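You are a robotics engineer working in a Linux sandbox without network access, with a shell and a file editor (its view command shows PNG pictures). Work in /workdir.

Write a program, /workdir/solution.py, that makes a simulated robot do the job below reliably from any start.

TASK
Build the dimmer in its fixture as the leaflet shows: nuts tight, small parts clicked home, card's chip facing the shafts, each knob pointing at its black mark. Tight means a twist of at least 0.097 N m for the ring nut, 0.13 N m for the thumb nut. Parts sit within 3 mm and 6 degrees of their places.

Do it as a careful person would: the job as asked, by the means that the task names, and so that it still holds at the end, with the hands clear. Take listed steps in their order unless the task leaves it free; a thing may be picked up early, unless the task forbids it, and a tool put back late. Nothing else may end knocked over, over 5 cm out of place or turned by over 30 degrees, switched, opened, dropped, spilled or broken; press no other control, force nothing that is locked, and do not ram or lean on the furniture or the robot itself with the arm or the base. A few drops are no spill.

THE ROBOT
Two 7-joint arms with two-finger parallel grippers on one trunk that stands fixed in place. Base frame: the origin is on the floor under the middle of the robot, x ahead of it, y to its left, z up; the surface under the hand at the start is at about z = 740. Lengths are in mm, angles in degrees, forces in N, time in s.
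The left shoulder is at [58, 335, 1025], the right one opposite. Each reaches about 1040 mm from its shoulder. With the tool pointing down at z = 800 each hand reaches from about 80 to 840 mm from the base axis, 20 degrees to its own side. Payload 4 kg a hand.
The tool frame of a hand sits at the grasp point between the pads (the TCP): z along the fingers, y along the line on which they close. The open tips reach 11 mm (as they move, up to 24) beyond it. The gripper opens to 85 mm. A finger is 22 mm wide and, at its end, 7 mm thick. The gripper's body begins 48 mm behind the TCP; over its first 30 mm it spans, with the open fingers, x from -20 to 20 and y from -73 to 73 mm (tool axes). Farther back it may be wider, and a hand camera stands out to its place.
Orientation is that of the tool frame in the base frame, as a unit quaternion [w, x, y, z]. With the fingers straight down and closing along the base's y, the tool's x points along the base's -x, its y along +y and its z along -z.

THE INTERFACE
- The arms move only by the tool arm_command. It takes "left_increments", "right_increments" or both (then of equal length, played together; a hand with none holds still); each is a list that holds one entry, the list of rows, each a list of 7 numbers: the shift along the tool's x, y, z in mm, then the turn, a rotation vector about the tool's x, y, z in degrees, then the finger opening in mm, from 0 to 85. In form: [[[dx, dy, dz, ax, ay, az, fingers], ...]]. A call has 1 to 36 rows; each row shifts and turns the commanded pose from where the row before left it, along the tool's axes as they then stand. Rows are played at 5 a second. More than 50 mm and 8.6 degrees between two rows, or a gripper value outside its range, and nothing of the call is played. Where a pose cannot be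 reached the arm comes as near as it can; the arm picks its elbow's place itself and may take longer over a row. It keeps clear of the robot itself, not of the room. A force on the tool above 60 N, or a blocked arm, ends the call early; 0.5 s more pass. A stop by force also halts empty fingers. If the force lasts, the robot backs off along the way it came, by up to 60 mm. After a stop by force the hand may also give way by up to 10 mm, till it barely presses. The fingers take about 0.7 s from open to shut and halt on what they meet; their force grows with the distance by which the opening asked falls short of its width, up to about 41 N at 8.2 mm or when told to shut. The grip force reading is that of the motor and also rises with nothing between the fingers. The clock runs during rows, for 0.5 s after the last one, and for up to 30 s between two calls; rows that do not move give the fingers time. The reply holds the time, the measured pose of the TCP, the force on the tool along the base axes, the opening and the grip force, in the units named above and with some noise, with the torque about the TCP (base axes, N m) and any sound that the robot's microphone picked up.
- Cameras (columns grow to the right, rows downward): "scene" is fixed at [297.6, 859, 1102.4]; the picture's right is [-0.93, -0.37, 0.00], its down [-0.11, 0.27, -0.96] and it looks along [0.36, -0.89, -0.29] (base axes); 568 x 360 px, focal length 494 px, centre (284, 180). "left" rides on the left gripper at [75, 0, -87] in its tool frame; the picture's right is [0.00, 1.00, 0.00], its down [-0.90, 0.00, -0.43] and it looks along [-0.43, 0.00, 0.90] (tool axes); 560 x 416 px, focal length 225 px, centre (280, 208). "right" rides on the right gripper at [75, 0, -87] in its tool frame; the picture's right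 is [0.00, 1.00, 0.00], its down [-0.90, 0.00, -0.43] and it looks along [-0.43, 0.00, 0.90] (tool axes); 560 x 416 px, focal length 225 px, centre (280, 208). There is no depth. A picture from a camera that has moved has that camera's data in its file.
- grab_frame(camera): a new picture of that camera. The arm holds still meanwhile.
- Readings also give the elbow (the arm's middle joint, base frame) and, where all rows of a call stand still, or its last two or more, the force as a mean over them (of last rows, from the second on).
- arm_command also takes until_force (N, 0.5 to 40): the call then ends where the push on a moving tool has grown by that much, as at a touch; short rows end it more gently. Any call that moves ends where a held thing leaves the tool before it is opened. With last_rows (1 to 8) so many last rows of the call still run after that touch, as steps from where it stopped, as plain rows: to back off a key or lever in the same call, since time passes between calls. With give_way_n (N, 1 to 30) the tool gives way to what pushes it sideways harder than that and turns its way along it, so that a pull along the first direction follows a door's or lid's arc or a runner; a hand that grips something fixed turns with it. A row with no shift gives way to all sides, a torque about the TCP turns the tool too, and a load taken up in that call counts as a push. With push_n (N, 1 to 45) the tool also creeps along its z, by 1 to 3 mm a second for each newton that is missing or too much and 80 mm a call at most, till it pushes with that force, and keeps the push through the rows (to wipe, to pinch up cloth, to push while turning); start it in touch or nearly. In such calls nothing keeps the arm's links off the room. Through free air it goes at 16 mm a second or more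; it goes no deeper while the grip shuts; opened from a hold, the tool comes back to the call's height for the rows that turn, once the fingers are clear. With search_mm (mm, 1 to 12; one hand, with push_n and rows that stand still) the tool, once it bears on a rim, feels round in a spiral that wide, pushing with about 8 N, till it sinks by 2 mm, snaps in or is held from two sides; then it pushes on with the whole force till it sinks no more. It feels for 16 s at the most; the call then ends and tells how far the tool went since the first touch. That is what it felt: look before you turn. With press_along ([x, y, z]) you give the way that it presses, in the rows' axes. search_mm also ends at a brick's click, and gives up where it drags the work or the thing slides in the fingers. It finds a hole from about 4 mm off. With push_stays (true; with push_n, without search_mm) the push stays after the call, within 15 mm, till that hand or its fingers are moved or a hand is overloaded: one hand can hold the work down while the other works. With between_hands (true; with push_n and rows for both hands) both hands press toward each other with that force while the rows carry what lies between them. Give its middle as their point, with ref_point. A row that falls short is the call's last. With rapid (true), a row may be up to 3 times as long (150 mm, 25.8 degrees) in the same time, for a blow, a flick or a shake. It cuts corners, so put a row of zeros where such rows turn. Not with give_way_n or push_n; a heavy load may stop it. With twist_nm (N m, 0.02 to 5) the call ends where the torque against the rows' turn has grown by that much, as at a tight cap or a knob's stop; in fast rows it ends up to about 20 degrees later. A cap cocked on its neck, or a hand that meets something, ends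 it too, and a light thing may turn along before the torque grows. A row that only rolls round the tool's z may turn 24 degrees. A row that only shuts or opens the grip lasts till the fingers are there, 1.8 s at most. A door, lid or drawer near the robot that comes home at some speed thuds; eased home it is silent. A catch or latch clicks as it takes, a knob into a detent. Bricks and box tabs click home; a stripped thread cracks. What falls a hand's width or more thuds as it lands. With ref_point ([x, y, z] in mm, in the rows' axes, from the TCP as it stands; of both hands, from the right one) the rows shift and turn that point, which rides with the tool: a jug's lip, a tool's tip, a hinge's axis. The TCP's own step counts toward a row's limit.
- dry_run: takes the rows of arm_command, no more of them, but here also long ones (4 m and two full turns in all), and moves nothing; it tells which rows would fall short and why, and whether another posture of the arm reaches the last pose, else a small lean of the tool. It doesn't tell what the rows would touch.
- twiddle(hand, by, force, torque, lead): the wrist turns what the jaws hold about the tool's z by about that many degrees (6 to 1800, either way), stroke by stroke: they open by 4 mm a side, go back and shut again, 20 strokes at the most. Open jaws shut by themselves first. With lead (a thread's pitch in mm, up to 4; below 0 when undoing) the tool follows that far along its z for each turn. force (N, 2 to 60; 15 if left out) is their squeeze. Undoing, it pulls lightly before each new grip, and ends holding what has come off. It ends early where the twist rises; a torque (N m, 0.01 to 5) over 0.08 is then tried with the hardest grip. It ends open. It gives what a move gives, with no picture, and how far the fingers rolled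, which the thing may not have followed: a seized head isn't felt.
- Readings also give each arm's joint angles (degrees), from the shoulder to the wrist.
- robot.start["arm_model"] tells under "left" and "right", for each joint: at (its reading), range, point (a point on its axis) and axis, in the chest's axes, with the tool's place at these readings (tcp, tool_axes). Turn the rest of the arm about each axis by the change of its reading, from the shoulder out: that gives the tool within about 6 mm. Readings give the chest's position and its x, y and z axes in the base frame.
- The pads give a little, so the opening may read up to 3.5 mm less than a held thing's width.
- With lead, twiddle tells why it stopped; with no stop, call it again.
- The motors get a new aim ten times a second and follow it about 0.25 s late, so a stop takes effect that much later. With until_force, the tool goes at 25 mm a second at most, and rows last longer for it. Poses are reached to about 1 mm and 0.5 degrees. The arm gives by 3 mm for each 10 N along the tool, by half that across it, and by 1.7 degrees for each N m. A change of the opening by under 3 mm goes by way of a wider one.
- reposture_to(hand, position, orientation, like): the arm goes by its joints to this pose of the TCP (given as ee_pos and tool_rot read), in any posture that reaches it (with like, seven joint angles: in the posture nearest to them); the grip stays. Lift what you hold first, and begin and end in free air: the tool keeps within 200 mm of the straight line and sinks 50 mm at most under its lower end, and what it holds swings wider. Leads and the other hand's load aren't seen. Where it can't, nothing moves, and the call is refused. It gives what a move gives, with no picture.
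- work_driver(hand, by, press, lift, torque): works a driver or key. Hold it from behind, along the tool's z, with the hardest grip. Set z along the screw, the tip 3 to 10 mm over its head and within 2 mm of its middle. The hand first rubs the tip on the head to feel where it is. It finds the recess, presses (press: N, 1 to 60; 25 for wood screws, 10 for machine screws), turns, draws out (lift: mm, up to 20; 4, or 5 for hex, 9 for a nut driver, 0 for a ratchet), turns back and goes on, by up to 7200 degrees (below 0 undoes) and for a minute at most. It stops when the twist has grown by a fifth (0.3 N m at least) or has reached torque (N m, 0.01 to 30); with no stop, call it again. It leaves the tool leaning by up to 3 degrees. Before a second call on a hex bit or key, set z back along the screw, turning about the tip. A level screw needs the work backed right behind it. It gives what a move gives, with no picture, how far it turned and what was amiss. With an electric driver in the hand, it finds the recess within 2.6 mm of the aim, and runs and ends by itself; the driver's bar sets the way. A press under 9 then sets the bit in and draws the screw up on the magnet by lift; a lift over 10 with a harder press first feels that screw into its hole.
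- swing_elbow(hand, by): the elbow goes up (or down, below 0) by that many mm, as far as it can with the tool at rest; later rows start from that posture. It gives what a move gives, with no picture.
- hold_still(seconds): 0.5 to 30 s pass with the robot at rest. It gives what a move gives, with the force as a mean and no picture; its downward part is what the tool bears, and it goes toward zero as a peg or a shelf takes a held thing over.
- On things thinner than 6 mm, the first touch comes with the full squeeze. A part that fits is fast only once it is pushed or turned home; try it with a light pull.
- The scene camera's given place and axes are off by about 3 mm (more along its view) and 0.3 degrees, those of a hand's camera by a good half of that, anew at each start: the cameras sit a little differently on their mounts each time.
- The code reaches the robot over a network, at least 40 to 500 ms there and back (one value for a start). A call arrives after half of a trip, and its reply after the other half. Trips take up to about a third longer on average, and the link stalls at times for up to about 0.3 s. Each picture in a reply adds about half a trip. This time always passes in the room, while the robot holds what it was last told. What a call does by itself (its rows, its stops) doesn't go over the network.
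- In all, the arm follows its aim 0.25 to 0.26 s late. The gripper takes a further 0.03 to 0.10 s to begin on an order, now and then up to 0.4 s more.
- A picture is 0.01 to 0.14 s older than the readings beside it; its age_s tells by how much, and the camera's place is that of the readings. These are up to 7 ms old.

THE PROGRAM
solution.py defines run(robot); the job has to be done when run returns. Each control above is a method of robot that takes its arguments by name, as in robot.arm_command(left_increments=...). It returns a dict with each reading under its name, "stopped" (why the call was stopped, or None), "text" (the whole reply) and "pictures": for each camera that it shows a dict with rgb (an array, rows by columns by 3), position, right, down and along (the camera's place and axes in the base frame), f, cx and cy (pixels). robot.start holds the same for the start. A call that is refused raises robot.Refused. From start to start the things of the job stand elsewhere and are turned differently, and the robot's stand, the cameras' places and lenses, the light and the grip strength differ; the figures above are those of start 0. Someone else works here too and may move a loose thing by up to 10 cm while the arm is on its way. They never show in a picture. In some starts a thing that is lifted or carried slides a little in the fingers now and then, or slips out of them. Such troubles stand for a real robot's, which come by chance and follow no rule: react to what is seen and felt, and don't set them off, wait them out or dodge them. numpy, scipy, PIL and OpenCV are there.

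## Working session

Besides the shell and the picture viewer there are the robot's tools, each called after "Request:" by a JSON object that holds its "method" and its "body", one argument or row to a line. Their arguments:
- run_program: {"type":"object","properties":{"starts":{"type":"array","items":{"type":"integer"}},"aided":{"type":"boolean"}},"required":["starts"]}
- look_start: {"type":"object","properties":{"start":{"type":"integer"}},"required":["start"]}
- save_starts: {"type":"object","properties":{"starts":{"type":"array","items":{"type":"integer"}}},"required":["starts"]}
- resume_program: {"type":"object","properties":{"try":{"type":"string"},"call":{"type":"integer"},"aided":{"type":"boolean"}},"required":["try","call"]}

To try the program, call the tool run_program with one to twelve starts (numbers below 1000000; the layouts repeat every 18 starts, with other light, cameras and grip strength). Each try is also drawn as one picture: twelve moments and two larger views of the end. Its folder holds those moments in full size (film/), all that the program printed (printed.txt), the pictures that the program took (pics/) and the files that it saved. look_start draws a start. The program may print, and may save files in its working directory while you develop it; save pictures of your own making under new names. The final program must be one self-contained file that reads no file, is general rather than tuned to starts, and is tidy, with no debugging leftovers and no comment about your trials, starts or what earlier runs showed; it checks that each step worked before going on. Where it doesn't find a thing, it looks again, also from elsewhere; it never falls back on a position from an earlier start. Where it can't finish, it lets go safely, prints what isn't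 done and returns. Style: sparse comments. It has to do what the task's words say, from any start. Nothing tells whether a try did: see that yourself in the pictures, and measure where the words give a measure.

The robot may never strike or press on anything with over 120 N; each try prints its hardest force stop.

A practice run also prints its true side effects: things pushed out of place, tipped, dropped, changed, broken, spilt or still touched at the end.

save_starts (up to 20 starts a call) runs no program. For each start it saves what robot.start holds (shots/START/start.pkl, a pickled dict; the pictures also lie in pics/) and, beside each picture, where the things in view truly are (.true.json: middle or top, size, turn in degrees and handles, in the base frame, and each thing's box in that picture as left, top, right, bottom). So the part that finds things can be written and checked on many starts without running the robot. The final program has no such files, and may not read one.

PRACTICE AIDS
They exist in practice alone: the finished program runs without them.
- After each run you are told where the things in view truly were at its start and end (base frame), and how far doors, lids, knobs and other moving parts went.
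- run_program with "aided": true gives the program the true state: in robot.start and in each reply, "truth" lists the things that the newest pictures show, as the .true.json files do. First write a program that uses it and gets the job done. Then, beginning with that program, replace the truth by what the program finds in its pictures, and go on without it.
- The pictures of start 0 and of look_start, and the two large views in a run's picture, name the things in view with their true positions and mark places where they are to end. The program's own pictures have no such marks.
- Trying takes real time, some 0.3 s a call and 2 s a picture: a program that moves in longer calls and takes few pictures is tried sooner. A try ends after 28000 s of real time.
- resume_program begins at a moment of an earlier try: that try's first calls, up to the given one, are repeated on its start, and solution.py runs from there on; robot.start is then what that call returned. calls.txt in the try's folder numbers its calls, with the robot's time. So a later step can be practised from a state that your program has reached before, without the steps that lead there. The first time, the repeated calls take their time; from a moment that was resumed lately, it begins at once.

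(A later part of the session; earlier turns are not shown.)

```bash
cd /workdir && cat src/a_core.py src/b_shapes.py
```

```text
"""Builds the four-channel dimmer in its fixture. Lengths in mm, angles in degrees, forces in N."""
import dataclasses
import functools
import itertools

import cv2
import numpy as np
from scipy.spatial.transform import Rotation

X, Y, Z = np.eye(3)
FLIP = np.diag([-1.0, 1.0, -1.0])


class Trouble(Exception):
    """A step did not work."""


# ---------------------------------------------------------------- geometry

def rot(v):
    return cv2.Rodrigues(np.radians(np.asarray(v, float)))[0]


def rotvec(R):
    return Rotation.from_matrix(R[:3, :3]).as_rotvec(degrees=True)


def pose(p=(0, 0, 0), R=np.eye(3)):
    T = np.eye(4)
    T[:3, :3], T[:3, 3] = R, p
    return T


def flat(x, y, z, yaw=0.0):
    return pose((x, y, z), rot(Z * yaw))


def inv(T):
    return pose(-T[:3, :3].T @ T[:3, 3], T[:3, :3].T)


def apply(T, P):
    return np.asarray(P, float) @ T[:3, :3].T + T[:3, 3]


def shifted(T, d):
    return pose(T[:3, 3] + d, T[:3, :3])


def apart(A, B):
    return np.linalg.norm(A[:2, 3] - B[:2, 3])


def unit(v):
    return v / (np.sqrt((v * v).sum(-1, keepdims=True)) + 1e-9)


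def wrap(a):
    return (a + 180) % 360 - 180


def heading(v):
    return np.degrees(np.arctan2(v[1], v[0]))


def around(angles):
    a = np.radians(angles)
    return np.stack([np.cos(a), np.sin(a), 0 * a], -1)


def lattice(*ticks):
    return np.array(list(itertools.product(*ticks)), float)


def cross(a, b):
    return a[..., [1, 2, 0]] * b[..., [2, 0, 1]] - a[..., [2, 0, 1]] * b[..., [1, 2, 0]]


def between(a, b):
    return np.degrees(np.arccos(np.clip(unit(a) @ unit(b), -1, 1)))


def swing(a, b):
    """The shortest rotation vector that takes direction a to b."""
    return unit(cross(a, b)) * between(a, b)


def downward(p, yaw=0.0, lean=0.0, toward=0.0):
    """A tool pose with the fingers down, their tips leaning in the direction toward."""
    return pose(p, rot(rot(Z * toward) @ -Y * lean) @ rot(Z * yaw) @ FLIP)


def tip_depth(opening):
    """How far the finger tips reach beyond the TCP."""
    return np.sqrt(57.1 ** 2 - (opening / 2 - 4.9) ** 2) - 32.4


# ---------------------------------------------------------------- arms

UPPER_ARM, FOREARM, HAND = 420.8, 314.4, 309.5
REACH = 729.0
GIVE = 0.8  # mm for each N that the tool presses down with


def cut_short(reply):
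    return reply["stopped"] or "out of reach" in reply["text"]


class Arm:
    def __init__(self, robot, name):
        self.robot, self.name = robot, name
        self.side = 1 if name == "left" else -1
        chest = np.array(robot.start["chest position"], float)
        joints = np.array(robot.start["arm_model"][name]["point"], float)
        self.shoulder = chest + [joints[0, 0], joints[0, 1], joints[1, 2]]
        self.fingers, self.fixture, self.load, self.held, self.sounds = 85.0, None, None, 0.0, ""
        self.read(robot.start)
        self.aim, self.cramped = self.now, False
        self.eye = Eye(robot.start["pictures"][name], self.now)

    def read(self, reply):
        w, x, y, z = reply[self.name + "_tool_rot"]
        self.now = pose(reply[self.name + "_ee_pos"], Rotation.from_quat([x, y, z, w]).as_matrix())
        self.joints = reply[self.name + "_joint angles"]
        self.width = reply[self.name + "_width"]
        self.force = np.array(reply[self.name + "_force"], float)
        self.sounds += str(reply.get("heard") or "")
        self.reply = reply
        return reply

    @property
    def at(self):
        return self.now[:3, 3]

    def bearing(self, p):
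        return heading(p - self.shoulder)

    def stretch(self, T):
        return np.linalg.norm(T[:3, 3] - HAND * T[:3, 2] - self.shoulder)

    def wrist_angles(self, T):
        """The wrist's bend, the hand's roll (0 in mid range), and whether the wrist has to flip over to get there."""
        span = T[:3, 3] - HAND * T[:3, 2] - self.shoulder
        d, along = np.linalg.norm(span), unit(span)
        a = min((UPPER_ARM ** 2 - FOREARM ** 2 + d * d) / (2 * d), UPPER_ARM)
        up = rot(along * -12 * self.side) @ unit(Z - along * along[2])
        forearm = unit(span - a * along - np.sqrt(UPPER_ARM ** 2 - a * a) * up)
        across = unit(cross(cross(along, up), forearm))
        inward, aside = -across @ T[:3, 2], cross(forearm, across) @ T[:3, 2]
        return between(forearm, T[:3, 2]), heading(T[:3, :3].T @ forearm), inward < 0.25 and abs(aside) < 0.42

    def reaches(self, T, limit=REACH):
        if not 330 < self.stretch(T) <= limit:
            return False
        bend, roll, flipped = self.wrist_angles(T)
        return 18 < bend < 110 and abs(roll) < 163 and not flipped

    def eased(self, T, limit=REACH - 4):
        """T, leaned just enough to be within reach."""
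        axis = rot(Z * self.bearing(T[:3, 3])) @ -Y
        for lean in range(60):
            out = pose(T[:3, 3], rot(axis * lean) @ T[:3, :3])
            if self.stretch(out) <= limit:
                break
        return out

    def over(self, p, yaw, opening):
        """The most upright pose that has the finger tips at p."""
        R = self.eased(downward(p + Z * tip_depth(opening), yaw), REACH)[:3, :3]
        return pose(p - R[:, 2] * tip_depth(opening), R)

    def split(self, T, winding=0.0):
        """T's orientation as a lean and a yaw, the yaw counted along the roll joint's range."""
        lean = swing(-Z, T[:3, 2])
        yaw = heading((rot(-lean) @ T[:3, :3] @ FLIP)[:, 0])
        middle = self.bearing(T[:3, 3]) + 180 + winding + wrap(self.wrist_angles(T)[1] - winding)
        return lean, middle + wrap(yaw - middle)

    def path(self, targets, speed):
        """Poses a row apart along straight lines through the targets, from the commanded pose."""
        path = [self.aim]
        lean1, yaw1 = self.split(self.aim, -self.side * self.joints[6])
        for T in targets:
            lean0, yaw0, (lean1, yaw1) = lean1, yaw1, self.split(T)
            if np.linalg.norm(rotvec(inv(path[-1]) @ T)) < 20 and apart(T, path[-1]) < 35:
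                yaw1 = yaw0 + wrap(yaw1 - yaw0)
            turn = np.hypot(np.linalg.norm(lean1 - lean0), yaw1 - yaw0)
            start = path[-1][:3, 3]
            n = int(np.ceil(max(np.linalg.norm(T[:3, 3] - start) / speed, turn / 7.5, 0.1) - 1e-3))
            for s in np.arange(1, n + 1) / n:
                R = rot(lean0 + s * (lean1 - lean0)) @ rot(Z * (yaw0 + s * (yaw1 - yaw0))) @ FLIP
                path.append(pose(start + s * (T[:3, 3] - start), R))
        return path

    def rows(self, targets, fingers=None, speed=45.0, rest=0):
        self.fingers = self.fingers if fingers is None else float(np.clip(fingers, 0, 85))
        path = self.path(targets, speed)
        steps = [inv(a) @ b for a, b in zip(path, path[1:])]
        return [[*map(float, T[:3, 3]), *map(float, rotvec(T)), self.fingers] for T in steps] + [self.still()] * rest

    def still(self):
        return [0.0] * 6 + [self.fingers]

    def follow(self, rows, reply, pushing=False):
        """Keeps track of the commanded pose, which the tool misses by a little each time."""
        self.read(reply)
        for row in rows:
            self.aim = self.aim @ pose(row[:3], rot(row[3:6]))
        miss = inv(self.aim) @ self.now
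        far, turn = self.error(self.aim)
        self.cramped |= f"{self.name} hand out of reach" in reply["text"] and far + turn > 6 or self.joints[5] < -30
        if "on the row's line" in reply["text"] and any(rows[0][:3]):
            way = unit(np.array(rows[0][:3]))
            self.aim = self.aim @ pose(way * (way @ miss[:3, 3]))
        elif cut_short(reply) or "now the measured" in reply["text"]:
            self.aim = self.now
        elif pushing:
            self.aim = shifted(self.now, -Z * GIVE * self.force[2])
        elif np.linalg.norm(self.force) < 3 and not any(rows[-1][:6]):
            share = 0.35 if far < 2 and turn < 1 else 0.8
            self.aim = self.aim @ pose(share * miss[:3, 3], rot(share * rotvec(miss)))

    def play(self, rows, **options):
        for i in range(0, len(rows), 36):
            reply = self.robot.arm_command(**{self.name + "_increments": [rows[i:i + 36]]}, **options)
            self.follow(rows[i:i + 36], reply, "push_n" in options)
            if cut_short(reply):
                break
        return self.reply

    def go(self, *targets, fingers=None, speed=45.0, rest=0, **options):
        return self.play(self.rows(targets, fingers, speed, rest), **options)

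    def error(self, T):
        return np.linalg.norm(T[:3, 3] - self.at), np.linalg.norm(rotvec(inv(self.now) @ T))

    def settle(self, T, within=0.8, tries=3, **options):
        """Goes to T and corrects what the tool misses it by."""
        for _ in range(tries):
            self.go(T, rest=3, **options)
            far, turn = self.error(T)
            if self.reply["stopped"] or (far < within and turn < 0.8):
                break

    def go_home(self):
        """Rises, and takes the posture that the arm had at the start."""
        position, orientation, like = (self.robot.start[f"{self.name}_{key}"]
                                       for key in ("ee_pos", "tool_rot", "joint angles"))
        self.go(self.eased(shifted(self.aim, Z * (position[2] - self.at[2]))), speed=20, rest=2)
        self.cramped = False
        self.read(self.robot.reposture_to(hand=self.name, position=position, orientation=orientation, like=like))
        self.aim = self.now

    def grip(self, fingers):
        self.fingers = float(fingers)
        return self.play([self.still()] * 2)

    def look(self):
        picture = self.robot.grab_frame(camera=self.name)["pictures"][self.name]
        self.eye.mounts = self.eye.mounts[-14:] + [inv(self.now) @ camera_pose(picture)]
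        return View(self.eye, picture, self.width)


def together(moves, rest=0):
    """Plays the rows of both arms at once; moves maps each arm to its rows."""
    n = max(map(len, moves.values())) + rest
    for i in range(0, n, 36):
        piece = {arm: (rows + [arm.still()] * n)[i:min(i + 36, n)] for arm, rows in moves.items()}
        reply = next(iter(moves)).robot.arm_command(**{arm.name + "_increments": [piece[arm]] for arm in moves})
        for arm in moves:
            arm.follow(piece[arm], reply)
        if cut_short(reply):
            break
    return reply


# ---------------------------------------------------------------- shapes

class Shape:
    """Edges to look for, and the boxes and upright cylinders that hide them or stand in the way."""

    def __init__(self, step=2.0):
        self.step = step
        self.points, self.tangents, self.radii = np.zeros((0, 3)), np.zeros((0, 3)), np.zeros(0)
        self.boxes, self.cylinders = np.zeros((0, 6)), np.zeros((0, 5))

    def edge(self, points, tangents, radius=0.0):
        self.points = np.vstack([self.points, points])
        self.tangents = np.vstack([self.tangents, np.broadcast_to(tangents, points.shape)])
        self.radii = np.append(self.radii, np.broadcast_to(radius, len(points)))
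        return self

    def line(self, a, b, radius=0.0):
        a, b = np.array(a, float), np.array(b, float)
        n = int(np.clip(np.linalg.norm(b - a) / self.step - 1, 1, 24))
        return self.edge(np.linspace(a, b, n + 2)[1:-1], unit(b - a), radius)

    def rod(self, a, b, radius):
        return self.line(a, b, radius).line(a, b, -radius)

    def shoulder(self, z, r, rounding):
        out = around(np.arange(24) * 15)
        return self.edge(Z * z + r * out, cross(Z, out), rounding).edge(Z * z + r * out, cross(Z, out), -rounding)

    def frame(self, x, y, hx, hy, z):
        for s in (-1, 1):
            self.line((x + s * hx, y - hy, z), (x + s * hx, y + hy, z))
            self.line((x - hx, y + s * hy, z), (x + hx, y + s * hy, z))
        return self

    def circle(self, x, y, z, r, span=180):
        n = int(max(8, np.radians(2 * span) * r / self.step))
        out = around(span * ((2 * np.arange(n) + 1) / n - 1))
        return self.edge((x, y, z) + r * out, cross(Z, out))

    def box(self, x, y, hx, hy, z0, z1, edges="top"):
        self.boxes = np.vstack([self.boxes, [x, y, (z0 + z1) / 2, hx, hy, (z1 - z0) / 2]])
        if "top" in edges:
            self.frame(x, y, hx, hy, z1)
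        if "foot" in edges:
            self.frame(x, y, hx, hy, z0)
        if "sides" in edges:
            for a, b in itertools.product((-hx, hx), (-hy, hy)):
                self.line((x + a, y + b, z0), (x + a, y + b, z1))
        return self

    def cylinder(self, x, y, r, z0, z1, edges="top sides"):
        self.cylinders = np.vstack([self.cylinders, [x, y, (z0 + z1) / 2, r, (z1 - z0) / 2]])
        if "top" in edges:
            self.circle(x, y, z1, r)
        if "foot" in edges:
            self.circle(x, y, z0, r)
        if "sides" in edges:
            self.rod((x, y, z0), (x, y, z1), r)
        return self

    def outline(self, eye):
        """The edge points, those of round sides moved out to where the eye sees them."""
        return self.points + unit(cross(self.tangents, self.points - eye)) * self.radii[:, None]

    def hides(self, eye, P, margin=-0.35):
        D = eye - P
        D = np.where(abs(D) < 1e-6, 1e-6, D)[:, None]
        off = self.boxes[:, :3] - P[:, None]
        half = np.maximum(self.boxes[:, 3:] + margin, 0.05)
        a, b = (off - half) / D, (off + half) / D
        hit = (np.maximum(np.minimum(a, b).max(2), 0) < np.minimum(np.maximum(a, b).min(2), 1)).any(1)
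        off = self.cylinders[:, :3] - P[:, None]
        r, half = self.cylinders[:, 3] + margin, self.cylinders[:, 4] + margin
        dd, od = (D[..., :2] ** 2).sum(2), (off * D)[..., :2].sum(2)
        chord = np.sqrt(np.maximum(od * od - dd * ((off[..., :2] ** 2).sum(2) - r * r), 0))
        a, b = (off[..., 2] - half) / D[..., 2], (off[..., 2] + half) / D[..., 2]
        enter = np.maximum(np.maximum((od - chord) / dd, np.minimum(a, b)), 0)
        return hit | (enter < np.minimum((od + chord) / dd, np.maximum(a, b))).any(1)

    def distance(self, P):
        """From each point to the nearest solid; below 0 inside."""
        out = abs(P[:, None] - self.boxes[:, :3]) - self.boxes[:, 3:]
        off = P[:, None] - self.cylinders[:, :3]
        rim = np.stack([np.hypot(off[..., 0], off[..., 1]), abs(off[..., 2])], 2) - self.cylinders[:, 3:]
        return np.hstack([np.linalg.norm(np.maximum(d, 0), axis=2) + np.minimum(d.max(2), 0)
                          for d in (out, rim)]).min(1)

    def solids(self):
        """For each solid, points along its rims and corners."""
        found = []
        for x, y, z, hx, hy, hz in self.boxes:
            rims = Shape(3.0).box(x, y, hx, hy, z - hz, z + hz, "top foot sides")
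            found.append(np.vstack([rims.points, (x, y, z) + CORNERS * (hx, hy, hz)]))
        for x, y, z, r, hz in self.cylinders:
            found.append(Shape(3.0).cylinder(x, y, r, z - hz, z + hz, "top foot").points)
        return found

    def skin(self):
        return np.vstack(self.solids)

    def bounds(self):
        return self.skin.min(0), self.skin.max(0)

    def radius(self):
        return np.linalg.norm(self.skin[:, :2], axis=1).max()


CORNERS = lattice((-1, 1), (-1, 1), (-1, 1))


@functools.lru_cache(maxsize=None)
def gripper(opening):
    """The hand in its tool frame."""
    shape, half, tip = Shape(), opening / 2, tip_depth(opening)
    for s in (-1, 1):
        shape.box(0, s * (half + 3.5), 11, 3.5, tip - 38, tip, "")
        shape.box(0, s * (half + 9.5), 7.5, 3, tip - 46, tip - 7.5, "")
        shape.box(0, s * (half + 7.5), 13.5, 6.5, tip - 60, tip - 40, "")
        shape.box(0, s * (half + 23), 13.5, 9, tip - 60, tip - 45, "")
    shape.box(0, 0, 20, 52 + half / 2, -80, tip - 60, "")
    return shape.box(0, 0, 42, 60, -200, -78, "").box(70, 0, 28, 25, -120, -97, "")


CHANNELS = {"red": 60.0, "yellow": 20.0, "green": -20.0, "blue": -60.0}
SHAFT_X, LENS_X, STUD_Y = -10.0, 18.0, 100.0
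PINS = ((17, 78), (-17, 78), (17, -70), (-17, -78))


def fixture_shape():
    shape = Shape(5.0).box(0, 0, 49.5, 144.3, 0, 6).box(0, 0, 37.7, 123.5, 6, 12).box(0, 0, 28.8, 114.6, 12, 14)
    for x, y in itertools.product((-40, 40), (-135, 135)):
        shape.circle(x, y, 7.4, 3)
    for x, y in PINS:
        shape.cylinder(x, y, 3.4, 14, 20).cylinder(x, y, 1.6, 20, 27, "")
    for y in (-STUD_Y, STUD_Y):
        shape.cylinder(0, y, 4.25, 14, 42).cylinder(0, y, 2.0, 42, 57, "")
    return shape


def board_shape():
    shape = Shape(3.5).box(0, 0, 24, 85, 0, 1.6)
    for x, y in PINS:
        shape.circle(x, y, 1.6, 2)
    for y in CHANNELS.values():
        shape.box(SHAFT_X, y, 8.3, 8.3, 1.6, 13, "").cylinder(SHAFT_X, y, 8.25, 13, 21.8, "top")
        shape.cylinder(SHAFT_X, y, 3.8, 21.8, 35.5, "sides").cylinder(SHAFT_X, y, 3, 35.5, 49)
    shape.box(13, 40, 10.3, 12.5, 1.6, 8.5).box(13, 0, 3.8, 15, 1.6, 8.4).frame(13, 0, 1.5, 12.8, 8.4)
    return shape.box(13, -28, 6, 3, 1.6, 9, "").box(13, -52, 6, 3, 1.6, 9, "")


def cover_shape():
    shape = Shape(4.0).box(0, 0, 29, 113, 0, 30, "top foot sides")
    for y in CHANNELS.values():
        shape.circle(SHAFT_X, y, 30, 4.2).circle(SHAFT_X, y, 30, 11.75, 125).circle(SHAFT_X, y, 30, 13.8, 125)
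        shape.circle(LENS_X, y, 30, 3.9).circle(LENS_X, y, 30, 6.6).circle(LENS_X, y, 30, 8.9)
    return shape.circle(0, STUD_Y, 30, 3).circle(0, -STUD_Y, 30, 3)


def tray_shape():
    shape = Shape(3.0).box(0, 0, 45, 90, 0, 4).box(25, 45, 3.8, 15, 4, 11)
    for y in (-67.5, -22.5, 22.5, 67.5):
        shape.cylinder(-25, y, 7.2, 4, 9.5, "top").circle(-25, y, 9.5, 4.1)
    return shape.box(25, -33, 6, 3, 4, 15, "").box(25, -57, 6, 3, 4, 15, "")


def fuse_shape():
    shape = Shape(0.8).box(0, 0, 2.2, 16, -2.2, 2.2, "").rod((0, -10, 0), (0, 10, 0), 3)
    for s in (-1, 1):
        shape.rod((0, 10 * s, 0), (0, 16 * s, 0), 2.6).line((-2, 16 * s, 1), (2, 16 * s, 1))
        shape.line((-2, 10 * s, 2.6), (2, 10 * s, 2.6))
    return shape


FIXTURE, BOARD, COVER, TRAY, FUSE = fixture_shape(), board_shape(), cover_shape(), tray_shape(), fuse_shape()
RELAY = Shape().box(0, 0, 7.5, 9.5, 3, 18, "top foot sides").box(0, 0, 0.1, 0.1, 0, 3, "")
CARD = Shape().box(0, 0, 0.8, 12, 0, 19, "top foot sides").box(-1.8, 0, 1, 6, 9, 17, "")
THUMB_NUT = Shape().cylinder(0, 0, 8.7, 4, 12, "top foot sides").cylinder(0, 0, 5, 0, 4, "").circle(0, 0, 12, 2.7)
RING_NUT = Shape(1.5).cylinder(0, 0, 7.3, 0, 9, "top foot sides").circle(0, 0, 9, 4.1)
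LENS = Shape(1.5).cylinder(0, 0, 3.6, 0, 6, "sides").circle(0, 0, 0, 3.3).cylinder(0, 0, 5.85, 6, 15, "foot sides")
LENS.shoulder(15.4, 3.1, 2.5).cylinder(0, 0, 4.7, 15, 17.8, "")
DOME = Shape().cylinder(0, 0, 5.7, 14.9, 15).cylinder(0, 0, 4.7, 15, 17.8)
KNOB = Shape().cylinder(0, 0, 10.1, 0, 17, "foot sides").cylinder(0, 0, 9.4, 17, 18, "top")
```

```bash
cd /workdir && tail -15 src/b_shapes.py; cat src/c_vision.py src/d_plan.py
```

```text
    for s in (-1, 1):
        shape.rod((0, 10 * s, 0), (0, 16 * s, 0), 2.6).line((-2, 16 * s, 1), (2, 16 * s, 1))
        shape.line((-2, 10 * s, 2.6), (2, 10 * s, 2.6))
    return shape


FIXTURE, BOARD, COVER, TRAY, FUSE = fixture_shape(), board_shape(), cover_shape(), tray_shape(), fuse_shape()
RELAY = Shape().box(0, 0, 7.5, 9.5, 3, 18, "top foot sides").box(0, 0, 0.1, 0.1, 0, 3, "")
CARD = Shape().box(0, 0, 0.8, 12, 0, 19, "top foot sides").box(-1.8, 0, 1, 6, 9, 17, "")
THUMB_NUT = Shape().cylinder(0, 0, 8.7, 4, 12, "top foot sides").cylinder(0, 0, 5, 0, 4, "").circle(0, 0, 12, 2.7)
RING_NUT = Shape(1.5).cylinder(0, 0, 7.3, 0, 9, "top foot sides").circle(0, 0, 9, 4.1)
LENS = Shape(1.5).cylinder(0, 0, 3.6, 0, 6, "sides").circle(0, 0, 0, 3.3).cylinder(0, 0, 5.85, 6, 15, "foot sides")
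LENS.shoulder(15.4, 3.1, 2.5).cylinder(0, 0, 4.7, 15, 17.8, "")
DOME = Shape().cylinder(0, 0, 5.7, 14.9, 15).cylinder(0, 0, 4.7, 15, 17.8)
KNOB = Shape().cylinder(0, 0, 10.1, 0, 17, "foot sides").cylinder(0, 0, 9.4, 17, 18, "top")


# ---------------------------------------------------------------- pictures

HUES = {"red": (-28, 35, 0.25), "orange": (-62, -28, 0.25), "yellow": (-108, -62, 0.14), "green": (-168, -108, 0.2),
        "blue": (95, 138, 0.3), "bench": (138, 185, 0.16)}
LABEL = {name: k for k, name in enumerate(["other", "pale", "dark", "hidden", *HUES])}


def coloured(labels, colours):
    return np.isin(labels, [LABEL[name] for name in colours])


def camera_pose(picture):
    u, _, vt = np.linalg.svd(np.stack([picture["right"], picture["down"], picture["along"]], 1))
    return pose(picture["position"], u @ vt)


class Eye:
    """A hand's camera: its given mount, and how it truly sits and magnifies."""

    def __init__(self, picture, tool):
        self.mounts = [inv(tool) @ camera_pose(picture)]
        self.errors = np.zeros(7)

    @property
    def mount(self):
        turns = [rotvec(inv(self.mounts[0]) @ T) for T in self.mounts]
        return pose(np.median([T[:3, 3] for T in self.mounts], 0), self.mounts[0][:3, :3] @ rot(np.median(turns, 0)))


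class View:
    def __init__(self, eye, picture, opening=None):
        self.eye, self.rgb, self.opening, self.on_hand = eye, picture["rgb"], opening, opening is not None
        self.given, self.given_f = camera_pose(picture), picture["f"]
        self.centre = np.array([picture["cx"], picture["cy"]]) - 0.5
        self.tool = self.given @ inv(eye.mount)
        self.size = np.array(self.rgb.shape[1::-1])

    @property
    def camera(self):
        return self.given @ pose(self.eye.errors[:3], rot(self.eye.errors[3:6]))

    @property
    def f(self):
        return self.given_f * (1 + self.eye.errors[6] / 100)

    def smooth(self):
        return cv2.GaussianBlur(self.rgb.astype(np.float32), (0, 0), 0.6)

    def edges(self):
        """For eight directions, how clearly (0 to 255) an edge runs across it at each pixel."""
        gx, gy = (cv2.Sobel(self.smooth, cv2.CV_32F, k, 1 - k, scale=1 / 8) for k in (1, 0))
        xx, xy, yy = (gx * gx).sum(2), (gx * gy).sum(2), (gy * gy).sum(2)
        steep = [np.sqrt(np.maximum(xx * c * c + xy * 2 * c * s + yy * s * s, 0))
                 for c, s in around(np.arange(8) * 22.5)[:, :2].astype(np.float32)]
        return np.stack([cv2.GaussianBlur(255 * np.maximum(steep[k] - steep[k - 4], 0) / (steep[k] + 8), (0, 0), 0.8)
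                         .astype(np.uint8) for k in range(8)])

    def labels(self):
        """The colour class of each pixel, with the light's cast taken from the blue bench."""
        r, g, b = cv2.split(np.log(self.smooth + 8))
        red, blue = r - g, b - g
        bench = (abs(red + 0.37) < 0.13) & (abs(blue - 0.21) < 0.1) & (g > 4.2)
        if bench.sum() > 3000:
            red, blue = red - 0.35 - np.median(red[bench]), blue + 0.21 - np.median(blue[bench])
        hue, strength = np.degrees(np.arctan2(blue, red)), np.hypot(red, blue)
        labels = np.where(strength < 0.14, LABEL["pale"], 0).astype(np.uint8)
        for name, (low, high, least) in HUES.items():
            labels[((hue - low) % 360 < high - low) & (strength > least)] = LABEL[name]
        labels[(labels == LABEL["bench"]) & (blue > 0.37)] = LABEL["blue"]
        labels[self.smooth.max(2) < np.where(coloured(labels, ("red", "green", "blue")), 20, 42)] = LABEL["dark"]
        for box in gripper(round(self.opening)).boxes[:-2] if self.on_hand else ():
            corners = self.project(apply(self.tool, box[:3] + CORNERS * (box[3:] + 0.5)))
            cv2.fillConvexPoly(labels, cv2.convexHull(np.rint(corners).astype(np.int32)), LABEL["hidden"])
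        return labels

    def holes(self):
        """Small dark spots with light all round them."""
        light = self.smooth.max(2)
        round_ = cv2.getStructuringElement(cv2.MORPH_ELLIPSE, (21, 21))
        return (light < 0.5 * cv2.morphologyEx(light, cv2.MORPH_CLOSE, round_)) & (self.labels != LABEL["hidden"])

    def ridges(self):
        """Narrow things that are whiter than what lies beside them."""
        white = self.smooth.min(2)
        above = cv2.morphologyEx(white, cv2.MORPH_TOPHAT, cv2.getStructuringElement(cv2.MORPH_ELLIPSE, (17, 17)))
        return above > np.maximum(0.08 * white + 4, 0.45 * cv2.dilate(above, None, iterations=2))

    def glints(self):
        """The pixels at and beside small bright spots."""
        above = cv2.morphologyEx(self.smooth.min(2), cv2.MORPH_TOPHAT, np.ones((7, 7), np.uint8))
        return cv2.dilate(above, None) > 45

    def project(self, P):
        Q = apply(inv(self.camera), P)
        return self.centre + self.f * Q[..., :2] / np.maximum(Q[..., 2:], 1)

    def colour(self, P):
        u = self.project(P).astype(np.float32)
        return cv2.remap(self.smooth, u.reshape(1, -1, 2), None, cv2.INTER_LINEAR).reshape(P.shape)

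    def meets(self, pixels, z):
        """Where the rays through these pixels reach the height z."""
        q = (np.asarray(pixels, float) - self.centre) / self.f
        rays = np.concatenate([q, np.ones(q.shape[:-1] + (1,))], -1) @ self.camera[:3, :3].T
        return self.camera[:3, 3] + rays * (z - self.camera[2, 3]) / np.minimum(rays[..., 2:], -1e-3)

    def shows(self, P, others=(), margin=0.7):
        """Which points lie in the picture, hidden neither by the hand nor by the other things."""
        u, eye = self.project(P), self.camera[:3, 3]
        ok = ((u > 4) & (u < self.size - 5)).all(1)
        hand = [(gripper(round(self.opening)), self.tool, margin)] if self.on_hand else []
        for shape, T, grown in hand + [(*other, -0.35) for other in others]:
            ok &= ~shape.hides(apply(inv(T), eye), apply(inv(T), P), grown)
        return ok

    def pixels(self, P, others=()):
        """The rows and columns of those points that are in sight."""
        return tuple(np.rint(self.project(P[self.shows(P, others)])).astype(int).T[::-1])

    def visible(self, shape, T, others=()):
        """The shape's edge points in sight, their pixels and the edges' normals in the picture."""
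        P = apply(T, shape.outline(apply(inv(T), self.camera[:3, 3])))
        ok = self.shows(P, [(shape, T), *others])
        P, u = P[ok], self.project(P[ok])
        along = unit(self.project(P + 0.1 * shape.tangents[ok] @ T[:3, :3].T) - u)
        return P, u, along[:, ::-1] * (-1, 1)

    def match(self, shape, T, reach, others=()):
        """For each edge point: how it moves the edge in the picture, how far off the found edge is, its weight."""
        P, u, normal = self.visible(shape, T, others)
        if not len(P):
            return P, P, np.zeros(0), np.zeros(0)
        s = np.arange(-reach - 1, reach + 1.01, 0.25)
        profile = 0
        for k in (-1, 0, 1):
            q = ((u + k * normal[:, ::-1] * (1, -1))[:, None] + s[:, None] * normal[:, None]).astype(np.float32)
            profile = profile + cv2.remap(self.smooth, q[..., 0], q[..., 1], cv2.INTER_CUBIC,
                                          borderMode=cv2.BORDER_REPLICATE) / 3
        steep, s = np.linalg.norm(profile[:, 4:] - profile[:, :-4], axis=2), s[3:-3]
        a, b, c = steep[:, :-2], steep[:, 1:-1], steep[:, 2:]
        score = b * ((b >= a) & (b > c)) * np.exp(-0.85 * (s / reach) ** 2)
        best = np.arange(len(P)), score.argmax(1)
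        off = s[best[1]] + 0.125 * (a - c)[best] / np.minimum((a - 2 * b + c)[best], -1e-6)
        weight = np.clip((b[best] - 3) / 17, 0, 1) * (score[best] > 0)
        slope = np.stack([((self.project(P + 0.01 * axis) - u) * normal).sum(1) * 100 for axis in (X, Y, Z)], 1)
        return P, slope, np.clip(off, -reach, reach), weight


def motion_rows(frame, P, slope):
    """How shifts and turns in this frame move the edges."""
    P, slope = apply(inv(frame), P), slope @ frame[:3, :3]
    return np.hstack([slope, np.radians(cross(P, slope))])


def robust_step(J, off, weight, x, loose, reach):
    prior, step = 0.25 / (np.asarray(loose, float) + 1e-4) ** 2, np.zeros(len(x))
    for k in range(8):
        w = weight / (1 + ((J @ step - off) / (reach * (0.6 if k < 2 else 0.25))) ** 2)
        step = np.linalg.solve(J.T @ (J * w[:, None]) + np.diag(prior), J.T @ (w * off) - prior * x)
    return step


def support(shape, T, views, others=()):
    """The share of the edge points in sight that lie on an edge, and their number."""
    found = [view.match(shape, T, 2.0, others)[2:] for view in views]
    off, weight = map(np.concatenate, zip(*found))
    return (np.minimum(3 * weight, 1) * np.exp(-off ** 2)).sum() / (len(off) + len(shape.points) / 16), len(off)


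STANDING = (20, 20, 0, 0, 0, 20)


def fit(shape, T, views, loose=STANDING, reaches=(3, 2.5, 2, 1.5, 1.5), frame=None, others=(), start=None):
    """Moves the shape onto the pictures' edges; loose tells how freely it may shift and turn in the frame."""
    frame = T if frame is None else frame
    first = np.eye(4) if start is None else inv(frame) @ start @ inv(T) @ frame
    x = np.concatenate([first[:3, 3], rotvec(first)])
    for reach in reaches:
        moved = frame @ pose(x[:3], rot(x[3:]))
        P, slope, off, weight = map(np.concatenate, zip(*[view.match(shape, moved @ inv(frame) @ T, reach, others)
                                                          for view in views]))
        x += robust_step(motion_rows(pose(moved[:3, 3], frame[:3, :3]), P, slope), off, weight, x, loose, reach)
    return frame @ pose(x[:3], rot(x[3:])) @ inv(frame) @ T


def grid(span, step):
    ticks = np.arange(-int(span / step), int(span / step) + 1) * step
    return lattice(ticks, ticks, [0])


def sweep(shape, poses, shifts, views, others=()):
    """The shifted pose whose edges the pictures show best, and its score."""
    best = -1.0, poses[0]
    for T in poses:
        total, count = np.zeros(len(shifts)), 4
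        for view in views:
            P, _, normal = view.visible(shape, T, others)
            thin = len(P) // 250 + 1
            u = np.rint(view.project(P[::thin] + shifts[:, None])).astype(int).clip(0, view.size - 1)
            way = np.rint(heading(normal[::thin].T) / 22.5).astype(int) % 8
            total += view.edges[way, u[..., 1], u[..., 0]].sum(1) * (thin / 255)
            count += len(P)
        if total.max() / count > best[0]:
            best = total.max() / count, shifted(T, shifts[total.argmax()])
    return best[1], best[0]


def turned(T, angles):
    return [pose(T[:3, 3], rot(Z * a) @ T[:3, :3]) for a in angles]


def calibrate(eye, T, views, others=()):
    """Finds the camera's errors and the fixture's pose together, from views on all sides of it."""
    first, x = T, np.concatenate([np.zeros(6), eye.errors])
    loose = (10, 10, 3, 0.05, 0.05, 3, 2, 2, 2, 0.4, 0.4, 0.4, 1)
    for reach in (5, 4, 3, 3, 2, 2, 1.5, 1.5, 1.5):
        rows = []
        for view in views:
            P, slope, off, weight = view.match(FIXTURE, T, reach, others)
            Q = apply(inv(view.camera), P)
            zoom = ((slope @ view.camera[:3, :2]) * Q[:, :2]).sum(1) / 100
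            rows.append((np.column_stack([motion_rows(T, P, slope), -motion_rows(view.camera, P, slope), zoom]),
                         off, weight))
        x += robust_step(*map(np.concatenate, zip(*rows)), x, loose, reach)
        T, eye.errors = first @ pose(x[:3], rot(x[3:6])), x[6:].copy()
    return T


# ---------------------------------------------------------------- parts and grips

@dataclasses.dataclass(eq=False)
class Grip:
    """The tool's pose in a part's frame, and the part's width there; in a makeshift grip the part may turn."""
    tool: np.ndarray
    width: float
    cost: float
    makeshift: bool = False


def grips(places, width, bite, floor, yaws, lean=40, cost=0.0):
    """Grips whose finger tips reach down to bite at the part's axis, and nowhere under floor."""
    found = []
    for (x, y), yaw, pitch in itertools.product(places, yaws, range(-lean, lean + 1, 5)):
        R = rot(Z * yaw) @ FLIP @ rot(Y * pitch)
        along = np.clip((bite + 1 - floor) / (abs(R[2, 0]) + 1e-6), 5, 11)
        tip = np.array([x, y, max(bite, floor + along * abs(R[2, 0]))]) + (11 - along) * np.sign(R[2, 0]) * R[:, 0]
        found.append(Grip(pose(tip - tip_depth(width) * R[:, 2], R), width, cost + abs(pitch) / 5))
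    return found


def clearance(P, others, enough=8.0):
    """The least distance from the points to these things, up to enough."""
    least = enough
    for shape, T in others:
        Q = apply(inv(T), P)
        Q = Q[((Q > shape.bounds[0] - enough) & (Q < shape.bounds[1] + enough)).all(1)]
        if len(Q):
            least = min(least, shape.distance(Q).min())
    return least


def room(shape, T, others, enough=8.0):
    """The least distance between a shape and these things, up to enough."""
    near = [(other, U) for other, U in others
            if np.linalg.norm(T[:2, 3] - U[:2, 3]) < other.radius + shape.radius + enough]
    if not near:
        return enough
    theirs = np.vstack([apply(U, other.skin) for other, U in near])
    return min(clearance(apply(T, shape.skin), near, enough), clearance(theirs, [(shape, T)], enough))


@dataclasses.dataclass(eq=False)
class Kind:
    """A sort of part. It looks the same after a turn by period (0 if round); face is the piece that shows its colours.

    falls lists the ways in which it can lie, as (tilt, turn about its own axis); stub is how much of its lower end
    a hand may hold while the other hand takes it. marks tell one side from another: points and their colours,
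    which for bare metal are none.
    """
    name: str
    shape: Shape
    colours: tuple
    period: int = 0
    grips: list = ()
    falls: tuple = ()
    stub: float = 0.0
    face: Shape = None
    bore: float = 0.0
    marks: tuple = ()

    @property
    def large(self):
        return self.shape.radius > 50

    def rests(self):
        """Its poses on a floor, upright first."""
        found = []
        for tilt, turn in ((0, 0), *self.falls):
            R = rot(Y * tilt) @ rot(Z * turn)
            P = self.shape.skin @ R.T
            found.append(pose((-(P[:, 0].min() + P[:, 0].max()) / 2 * (tilt > 0), 0, -P[:, 2].min()), R))
        return found

    def at_rest(self, T, floor):
        """The part as it comes to lie when it is let go in the pose T."""
        fall = int(np.argmax([rest[2, :3] @ T[2, :3] for rest in self.rests]))
        ground = T @ inv(self.rests[fall])
        return Thing(self, flat(*ground[:2, 3], floor, heading(ground[:3, 0])) @ self.rests[fall], fall=fall)


@dataclasses.dataclass(eq=False)
class Thing:
    """A part as it was seen. It is askew if it rests on no floor; seer is the arm that saw it from all sides."""
    kind: Kind
    pose: np.ndarray
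    score: float = 1.0
    fall: int = 0
    askew: bool = False
    seer: Arm = None

    def __iter__(self):
        return iter((self.kind.shape, self.pose))

    @property
    def at(self):
        return self.pose[:3, 3]

    @property
    def centre(self):
        return apply(self.pose, np.mean(self.kind.shape.bounds, 0))

    @property
    def skin(self):
        return apply(self.pose, self.kind.shape.skin)

    @property
    def rest(self):
        return self.kind.rests[self.fall]

    @property
    def ground(self):
        """The level frame on the floor under it."""
        return self.pose @ inv(self.rest)

    @property
    def lies(self):
        return self.rest[2, 2] < 0.5

    @property
    def inverted(self):
        return self.rest[2, 2] < -0.5

    def turn_over(self):
        """Swaps the ends of a part that stands or lies on its side."""
        self.fall = self.fall if self.lies else 1 + self.kind.falls.index(OVER)
        self.pose = self.pose @ pose(Z * self.kind.shape.bounds[1][2], rot(X * 180))


ROUND, AXIS = range(0, 360, 15), [(0, 0)]
SIDE, OVER = (90, 0), (180, 0)
fixture_kind = Kind("fixture", FIXTURE, ("orange",), 180)
tray_kind = Kind("tray", TRAY, ("pale",), 360)
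board_kind = Kind("board", BOARD, ("green",), 360, [
    grip for y in CHANNELS.values() for yaw in ROUND if abs(wrap(2 * yaw)) >= 90
    for grip in grips([(SHAFT_X, y)], 16.5, 13.5, 13.5, [yaw], cost=abs(y) / 10 + 2 - abs(wrap(2 * yaw)) / 90)])
cover_kind = Kind("cover", COVER, ("pale",), 360, [
    grip for y in range(-40, 41, 20) for grip in grips([(0, y)], 58, 8, 4, (90, 270), cost=abs(y) / 3)])
relay_kind = Kind("relay", RELAY, ("blue",), 180, [
    grip for x, width, yaw, cost in ((0, 19, 0, 0), (-5, 19, 0, 2.5), (5, 19, 0, 2.5), (0, 15, 90, 2))
    for up in (0, 2) for grip in grips([(x, 0)], width, 10.5 + up, 9.5 + up, (yaw, yaw + 180), cost=cost + up)],
    (SIDE, (90, 90), OVER), 7, marks=((lattice((-5, 5), (-7, 7), [1]), ()),))
card_kind = Kind("card", CARD, ("red",), 360, [
    grip for bite in (11, 13) for grip in grips([(-1, 0)], 3.6, bite, bite - 1, (90, 270), cost=bite - 11)],
    (SIDE, (90, 180)), 7, marks=((lattice((-0.9, 0.9), range(-9, 10, 2), [3]), ("yellow", "orange")),
                                 (lattice([-2.9], range(-4, 5, 2), (12, 14)), ("dark", "pale", "other")),
                                 (lattice([0.9], range(-4, 5, 2), (12, 14)), ("red",))))
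fuse_kind = Kind("fuse", FUSE, ("pale", "other"), 180, [
    grip for x in (0, -5, 5) for grip in grips([(x, 0)], 32, -2.2, -3.2, (0, 180), 40 - 6 * abs(x), abs(x) / 2)])
thumb_kind = Kind("thumb nut", THUMB_NUT, ("yellow", "orange"), 0, grips(AXIS, 17.6, 4.5, 1, ROUND),
                  ((47, 0), SIDE, OVER), bore=2.6)
ring_kind = Kind("ring nut", RING_NUT, ("pale", "dark"), 0, grips(AXIS, 14.6, 2, 1, ROUND), (SIDE, OVER),
                 face=Shape().cylinder(0, 0, 7.3, 8.8, 9), bore=3.7)
lens_kinds = {colour: Kind(colour + " lens", LENS, (colour,), 0, grips(AXIS, 12, 7.4, 6.8, ROUND, 35), (SIDE, OVER),
                           4.5, DOME) for colour in CHANNELS}
knob_kinds = {colour: Kind(colour + " knob", KNOB, (colour,), 0, grips(AXIS, 20.4, 6, 1.5, ROUND), (SIDE, OVER))
              for colour in CHANNELS}
NUTS = (thumb_kind, ring_kind)
SMALL = [relay_kind, *NUTS, *lens_kinds.values(), *knob_kinds.values()]
SPARE, RELEASE = 9.0, 4.5


def on_floor(thing, choices):
    return [Grip(inv(thing.rest) @ grip.tool, grip.width, grip.cost) for grip in choices]


def makeshift_grips(thing, table, others):
    """Level grips from any side on a fallen part, with the finger tips as low as the things around it allow."""
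    found, rounding = [], 0 if thing.kind in (card_kind, relay_kind) else 1.5
    for yaw, x in lattice(range(0, 180, 15), range(-12, 13, 3)):
        frame = flat(*thing.centre[:2], table, heading(thing.ground[:3, 0]) + yaw)
        P = apply(inv(frame), thing.skin)
        covered = min(P[:, 0].max(), x + 11) - max(P[:, 0].min(), x - 11)
        if covered < 4:
            continue
        P = P[abs(P[:, 0] - x) < 12]
        y, width = (P[:, 1].min() + P[:, 1].max()) / 2, np.ptp(P[:, 1])
        soles = lattice(np.arange(-12.5, 13, 2.5), np.outer((-1, 1), width / 2 + np.arange(1, 14, 3)).ravel(), [0])
        low = max(np.floor(P[:, 2].min()) - 2, 0) + 1
        while clearance(apply(frame, soles + (x, y, low)), others) < 0.5:
            low += 1
        bite = min(P[side * (P[:, 1] - y) > width / 2 - 1, 2].max() for side in (-1, 1)) - low - rounding
        skew = abs(wrap(4 * yaw)) / (20 if thing.kind is fuse_kind else 40)
        if bite > 0:
            found.append((10 / (0.5 + bite) + skew + abs(x) / 3 + 20 / covered, frame, (x, y), width, low))
    return [Grip(inv(thing.pose) @ frame @ grip.tool, width, grip.cost, True)
            for cost, frame, place, width, low in sorted(found, key=lambda choice: choice[0])[:25]
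            for grip in grips([place], width, low, low, (0, 180), cost=cost)]


def rough_grips(thing, table, others):
    """For moving a part to a better place."""
    kind = thing.kind
    if thing.lies or thing.askew or kind is fuse_kind:
        return makeshift_grips(thing, table, others)
    if kind.shape is LENS:
        return grips(AXIS, 12, 4, 1, ROUND, 45)
    if kind is relay_kind:
        return grips(AXIS, 19, 6, 2, (0, 180), 45) + grips(AXIS, 15, 6, 2, (90, 270), 45)
    if kind is not cover_kind:
        return kind.grips
    found = []
    for y, roll in itertools.product(range(-100, 101, 25), (0, -3, 3, -6, 6, -10, 10, -15, 15)):
        for grip in grips([(0, y)], 58, 3, 2, (90, 270), 65, abs(y) / 10 + abs(roll) * 1.3):
            tip = apply(grip.tool, Z * tip_depth(58))
            rolled = pose(tip + Z * abs(roll) * 0.68, rot(Y * roll)) @ pose(-tip) @ grip.tool
            found.append(Grip(rolled, grip.width, grip.cost))
    return found


def stub_grips(thing):
    """Grips on the lower end of a part on its side, which leave its top free for the other hand."""
    kind, rest = thing.kind, thing.rest
    width = np.ptp(apply(rest, kind.shape.skin[kind.shape.skin[:, 2] <= kind.stub])[:, 1])
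    return on_floor(thing, grips([apply(rest, Z * (kind.stub - 11))[:2]], width, 1, 1, (0, 180), 0))


def corner_grips(thing):
    """Leaning grips with a corner of the finger tips, from which the hand can swing over to the other side."""
    width = np.ptp(apply(thing.rest, thing.kind.shape.skin)[:, 1])
    leaning = [grip for grip in grips(AXIS, width, 3, 1, (0, 180), 35) if between(grip.tool[:3, 2], -Z) > 22]
    return on_floor(thing, leaning)


def high_grips(kind, hold):
    """Grips that stay above the stub in the other hand; those that shut the same way as that hand come first."""
    found = []
    for grip in kind.grips:
        if kind is card_kind or grip.cost == 0:
            low = apply(grip.tool, gripper(round(grip.width)).boxes[0, :3] + CORNERS * (11, 0, 19))[:, 2].min()
            across = 1 - abs(grip.tool[:3, 1] @ hold.tool[:3, 1])
            tool = shifted(grip.tool, Z * max(kind.stub + 2.4 - low, 0))
            found.append(Grip(tool, grip.width, grip.cost + 3 * across))
    return found


def posture_cost(arm, tool, opening, others):
    """How awkward it is to work at this pose, and to come down to it."""
    inward, hand = -arm.side * (tool[1, 3] - arm.fixture[1, 3]), gripper(round(opening))
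    if inward > 220 or not arm.reaches(tool) or apply(tool, hand.skin)[:, 2].min() < arm.fixture[2, 3] - 1.5:
        return np.inf
    gap = room(hand, tool, others, 5.0)
    return ((5 - gap) ** 2 / 2 + 30 * (gap < 0.3) + max(inward, 0) / 100 + max(arm.stretch(tool) - 715, 0) / 10
            + (max(abs(arm.wrist_angles(tool)[1]) - 100, 0) / 30) ** 2)


@dataclasses.dataclass
class Plan:
    """Who grips a part how, and where it goes; then is the other hand's share."""
    cost: float = 60.0
    arm: Arm = None
    grip: Grip = None
    goal: np.ndarray = None
    then: "Plan" = None


def choose(arms, choices, T, goals, here, there):
    """The cheapest plan for taking a part from T to one of the goals."""
    best, known = Plan(), {}
    for grip, arm in itertools.product(sorted(choices, key=lambda grip: grip.cost), arms):
        if grip.cost >= best.cost:
            break
        cost = grip.cost + posture_cost(arm, shifted(T @ grip.tool, Z * 4 * grip.makeshift), grip.width + SPARE, here)
        if cost < best.cost:
            yaw = arm.split(T @ grip.tool)[1]
            for goal, tool in zip(goals, np.array(goals) @ grip.tool):
                key = arm, (tool.round(1) + 0).tobytes()
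                if key not in known:
                    known[key] = posture_cost(arm, tool, grip.width + RELEASE, there), arm.split(tool)[1]
                total = cost + known[key][0] + abs(known[key][1] - yaw) / 200
                if total < best.cost:
                    best = Plan(total, arm, grip, goal)
    return best
```

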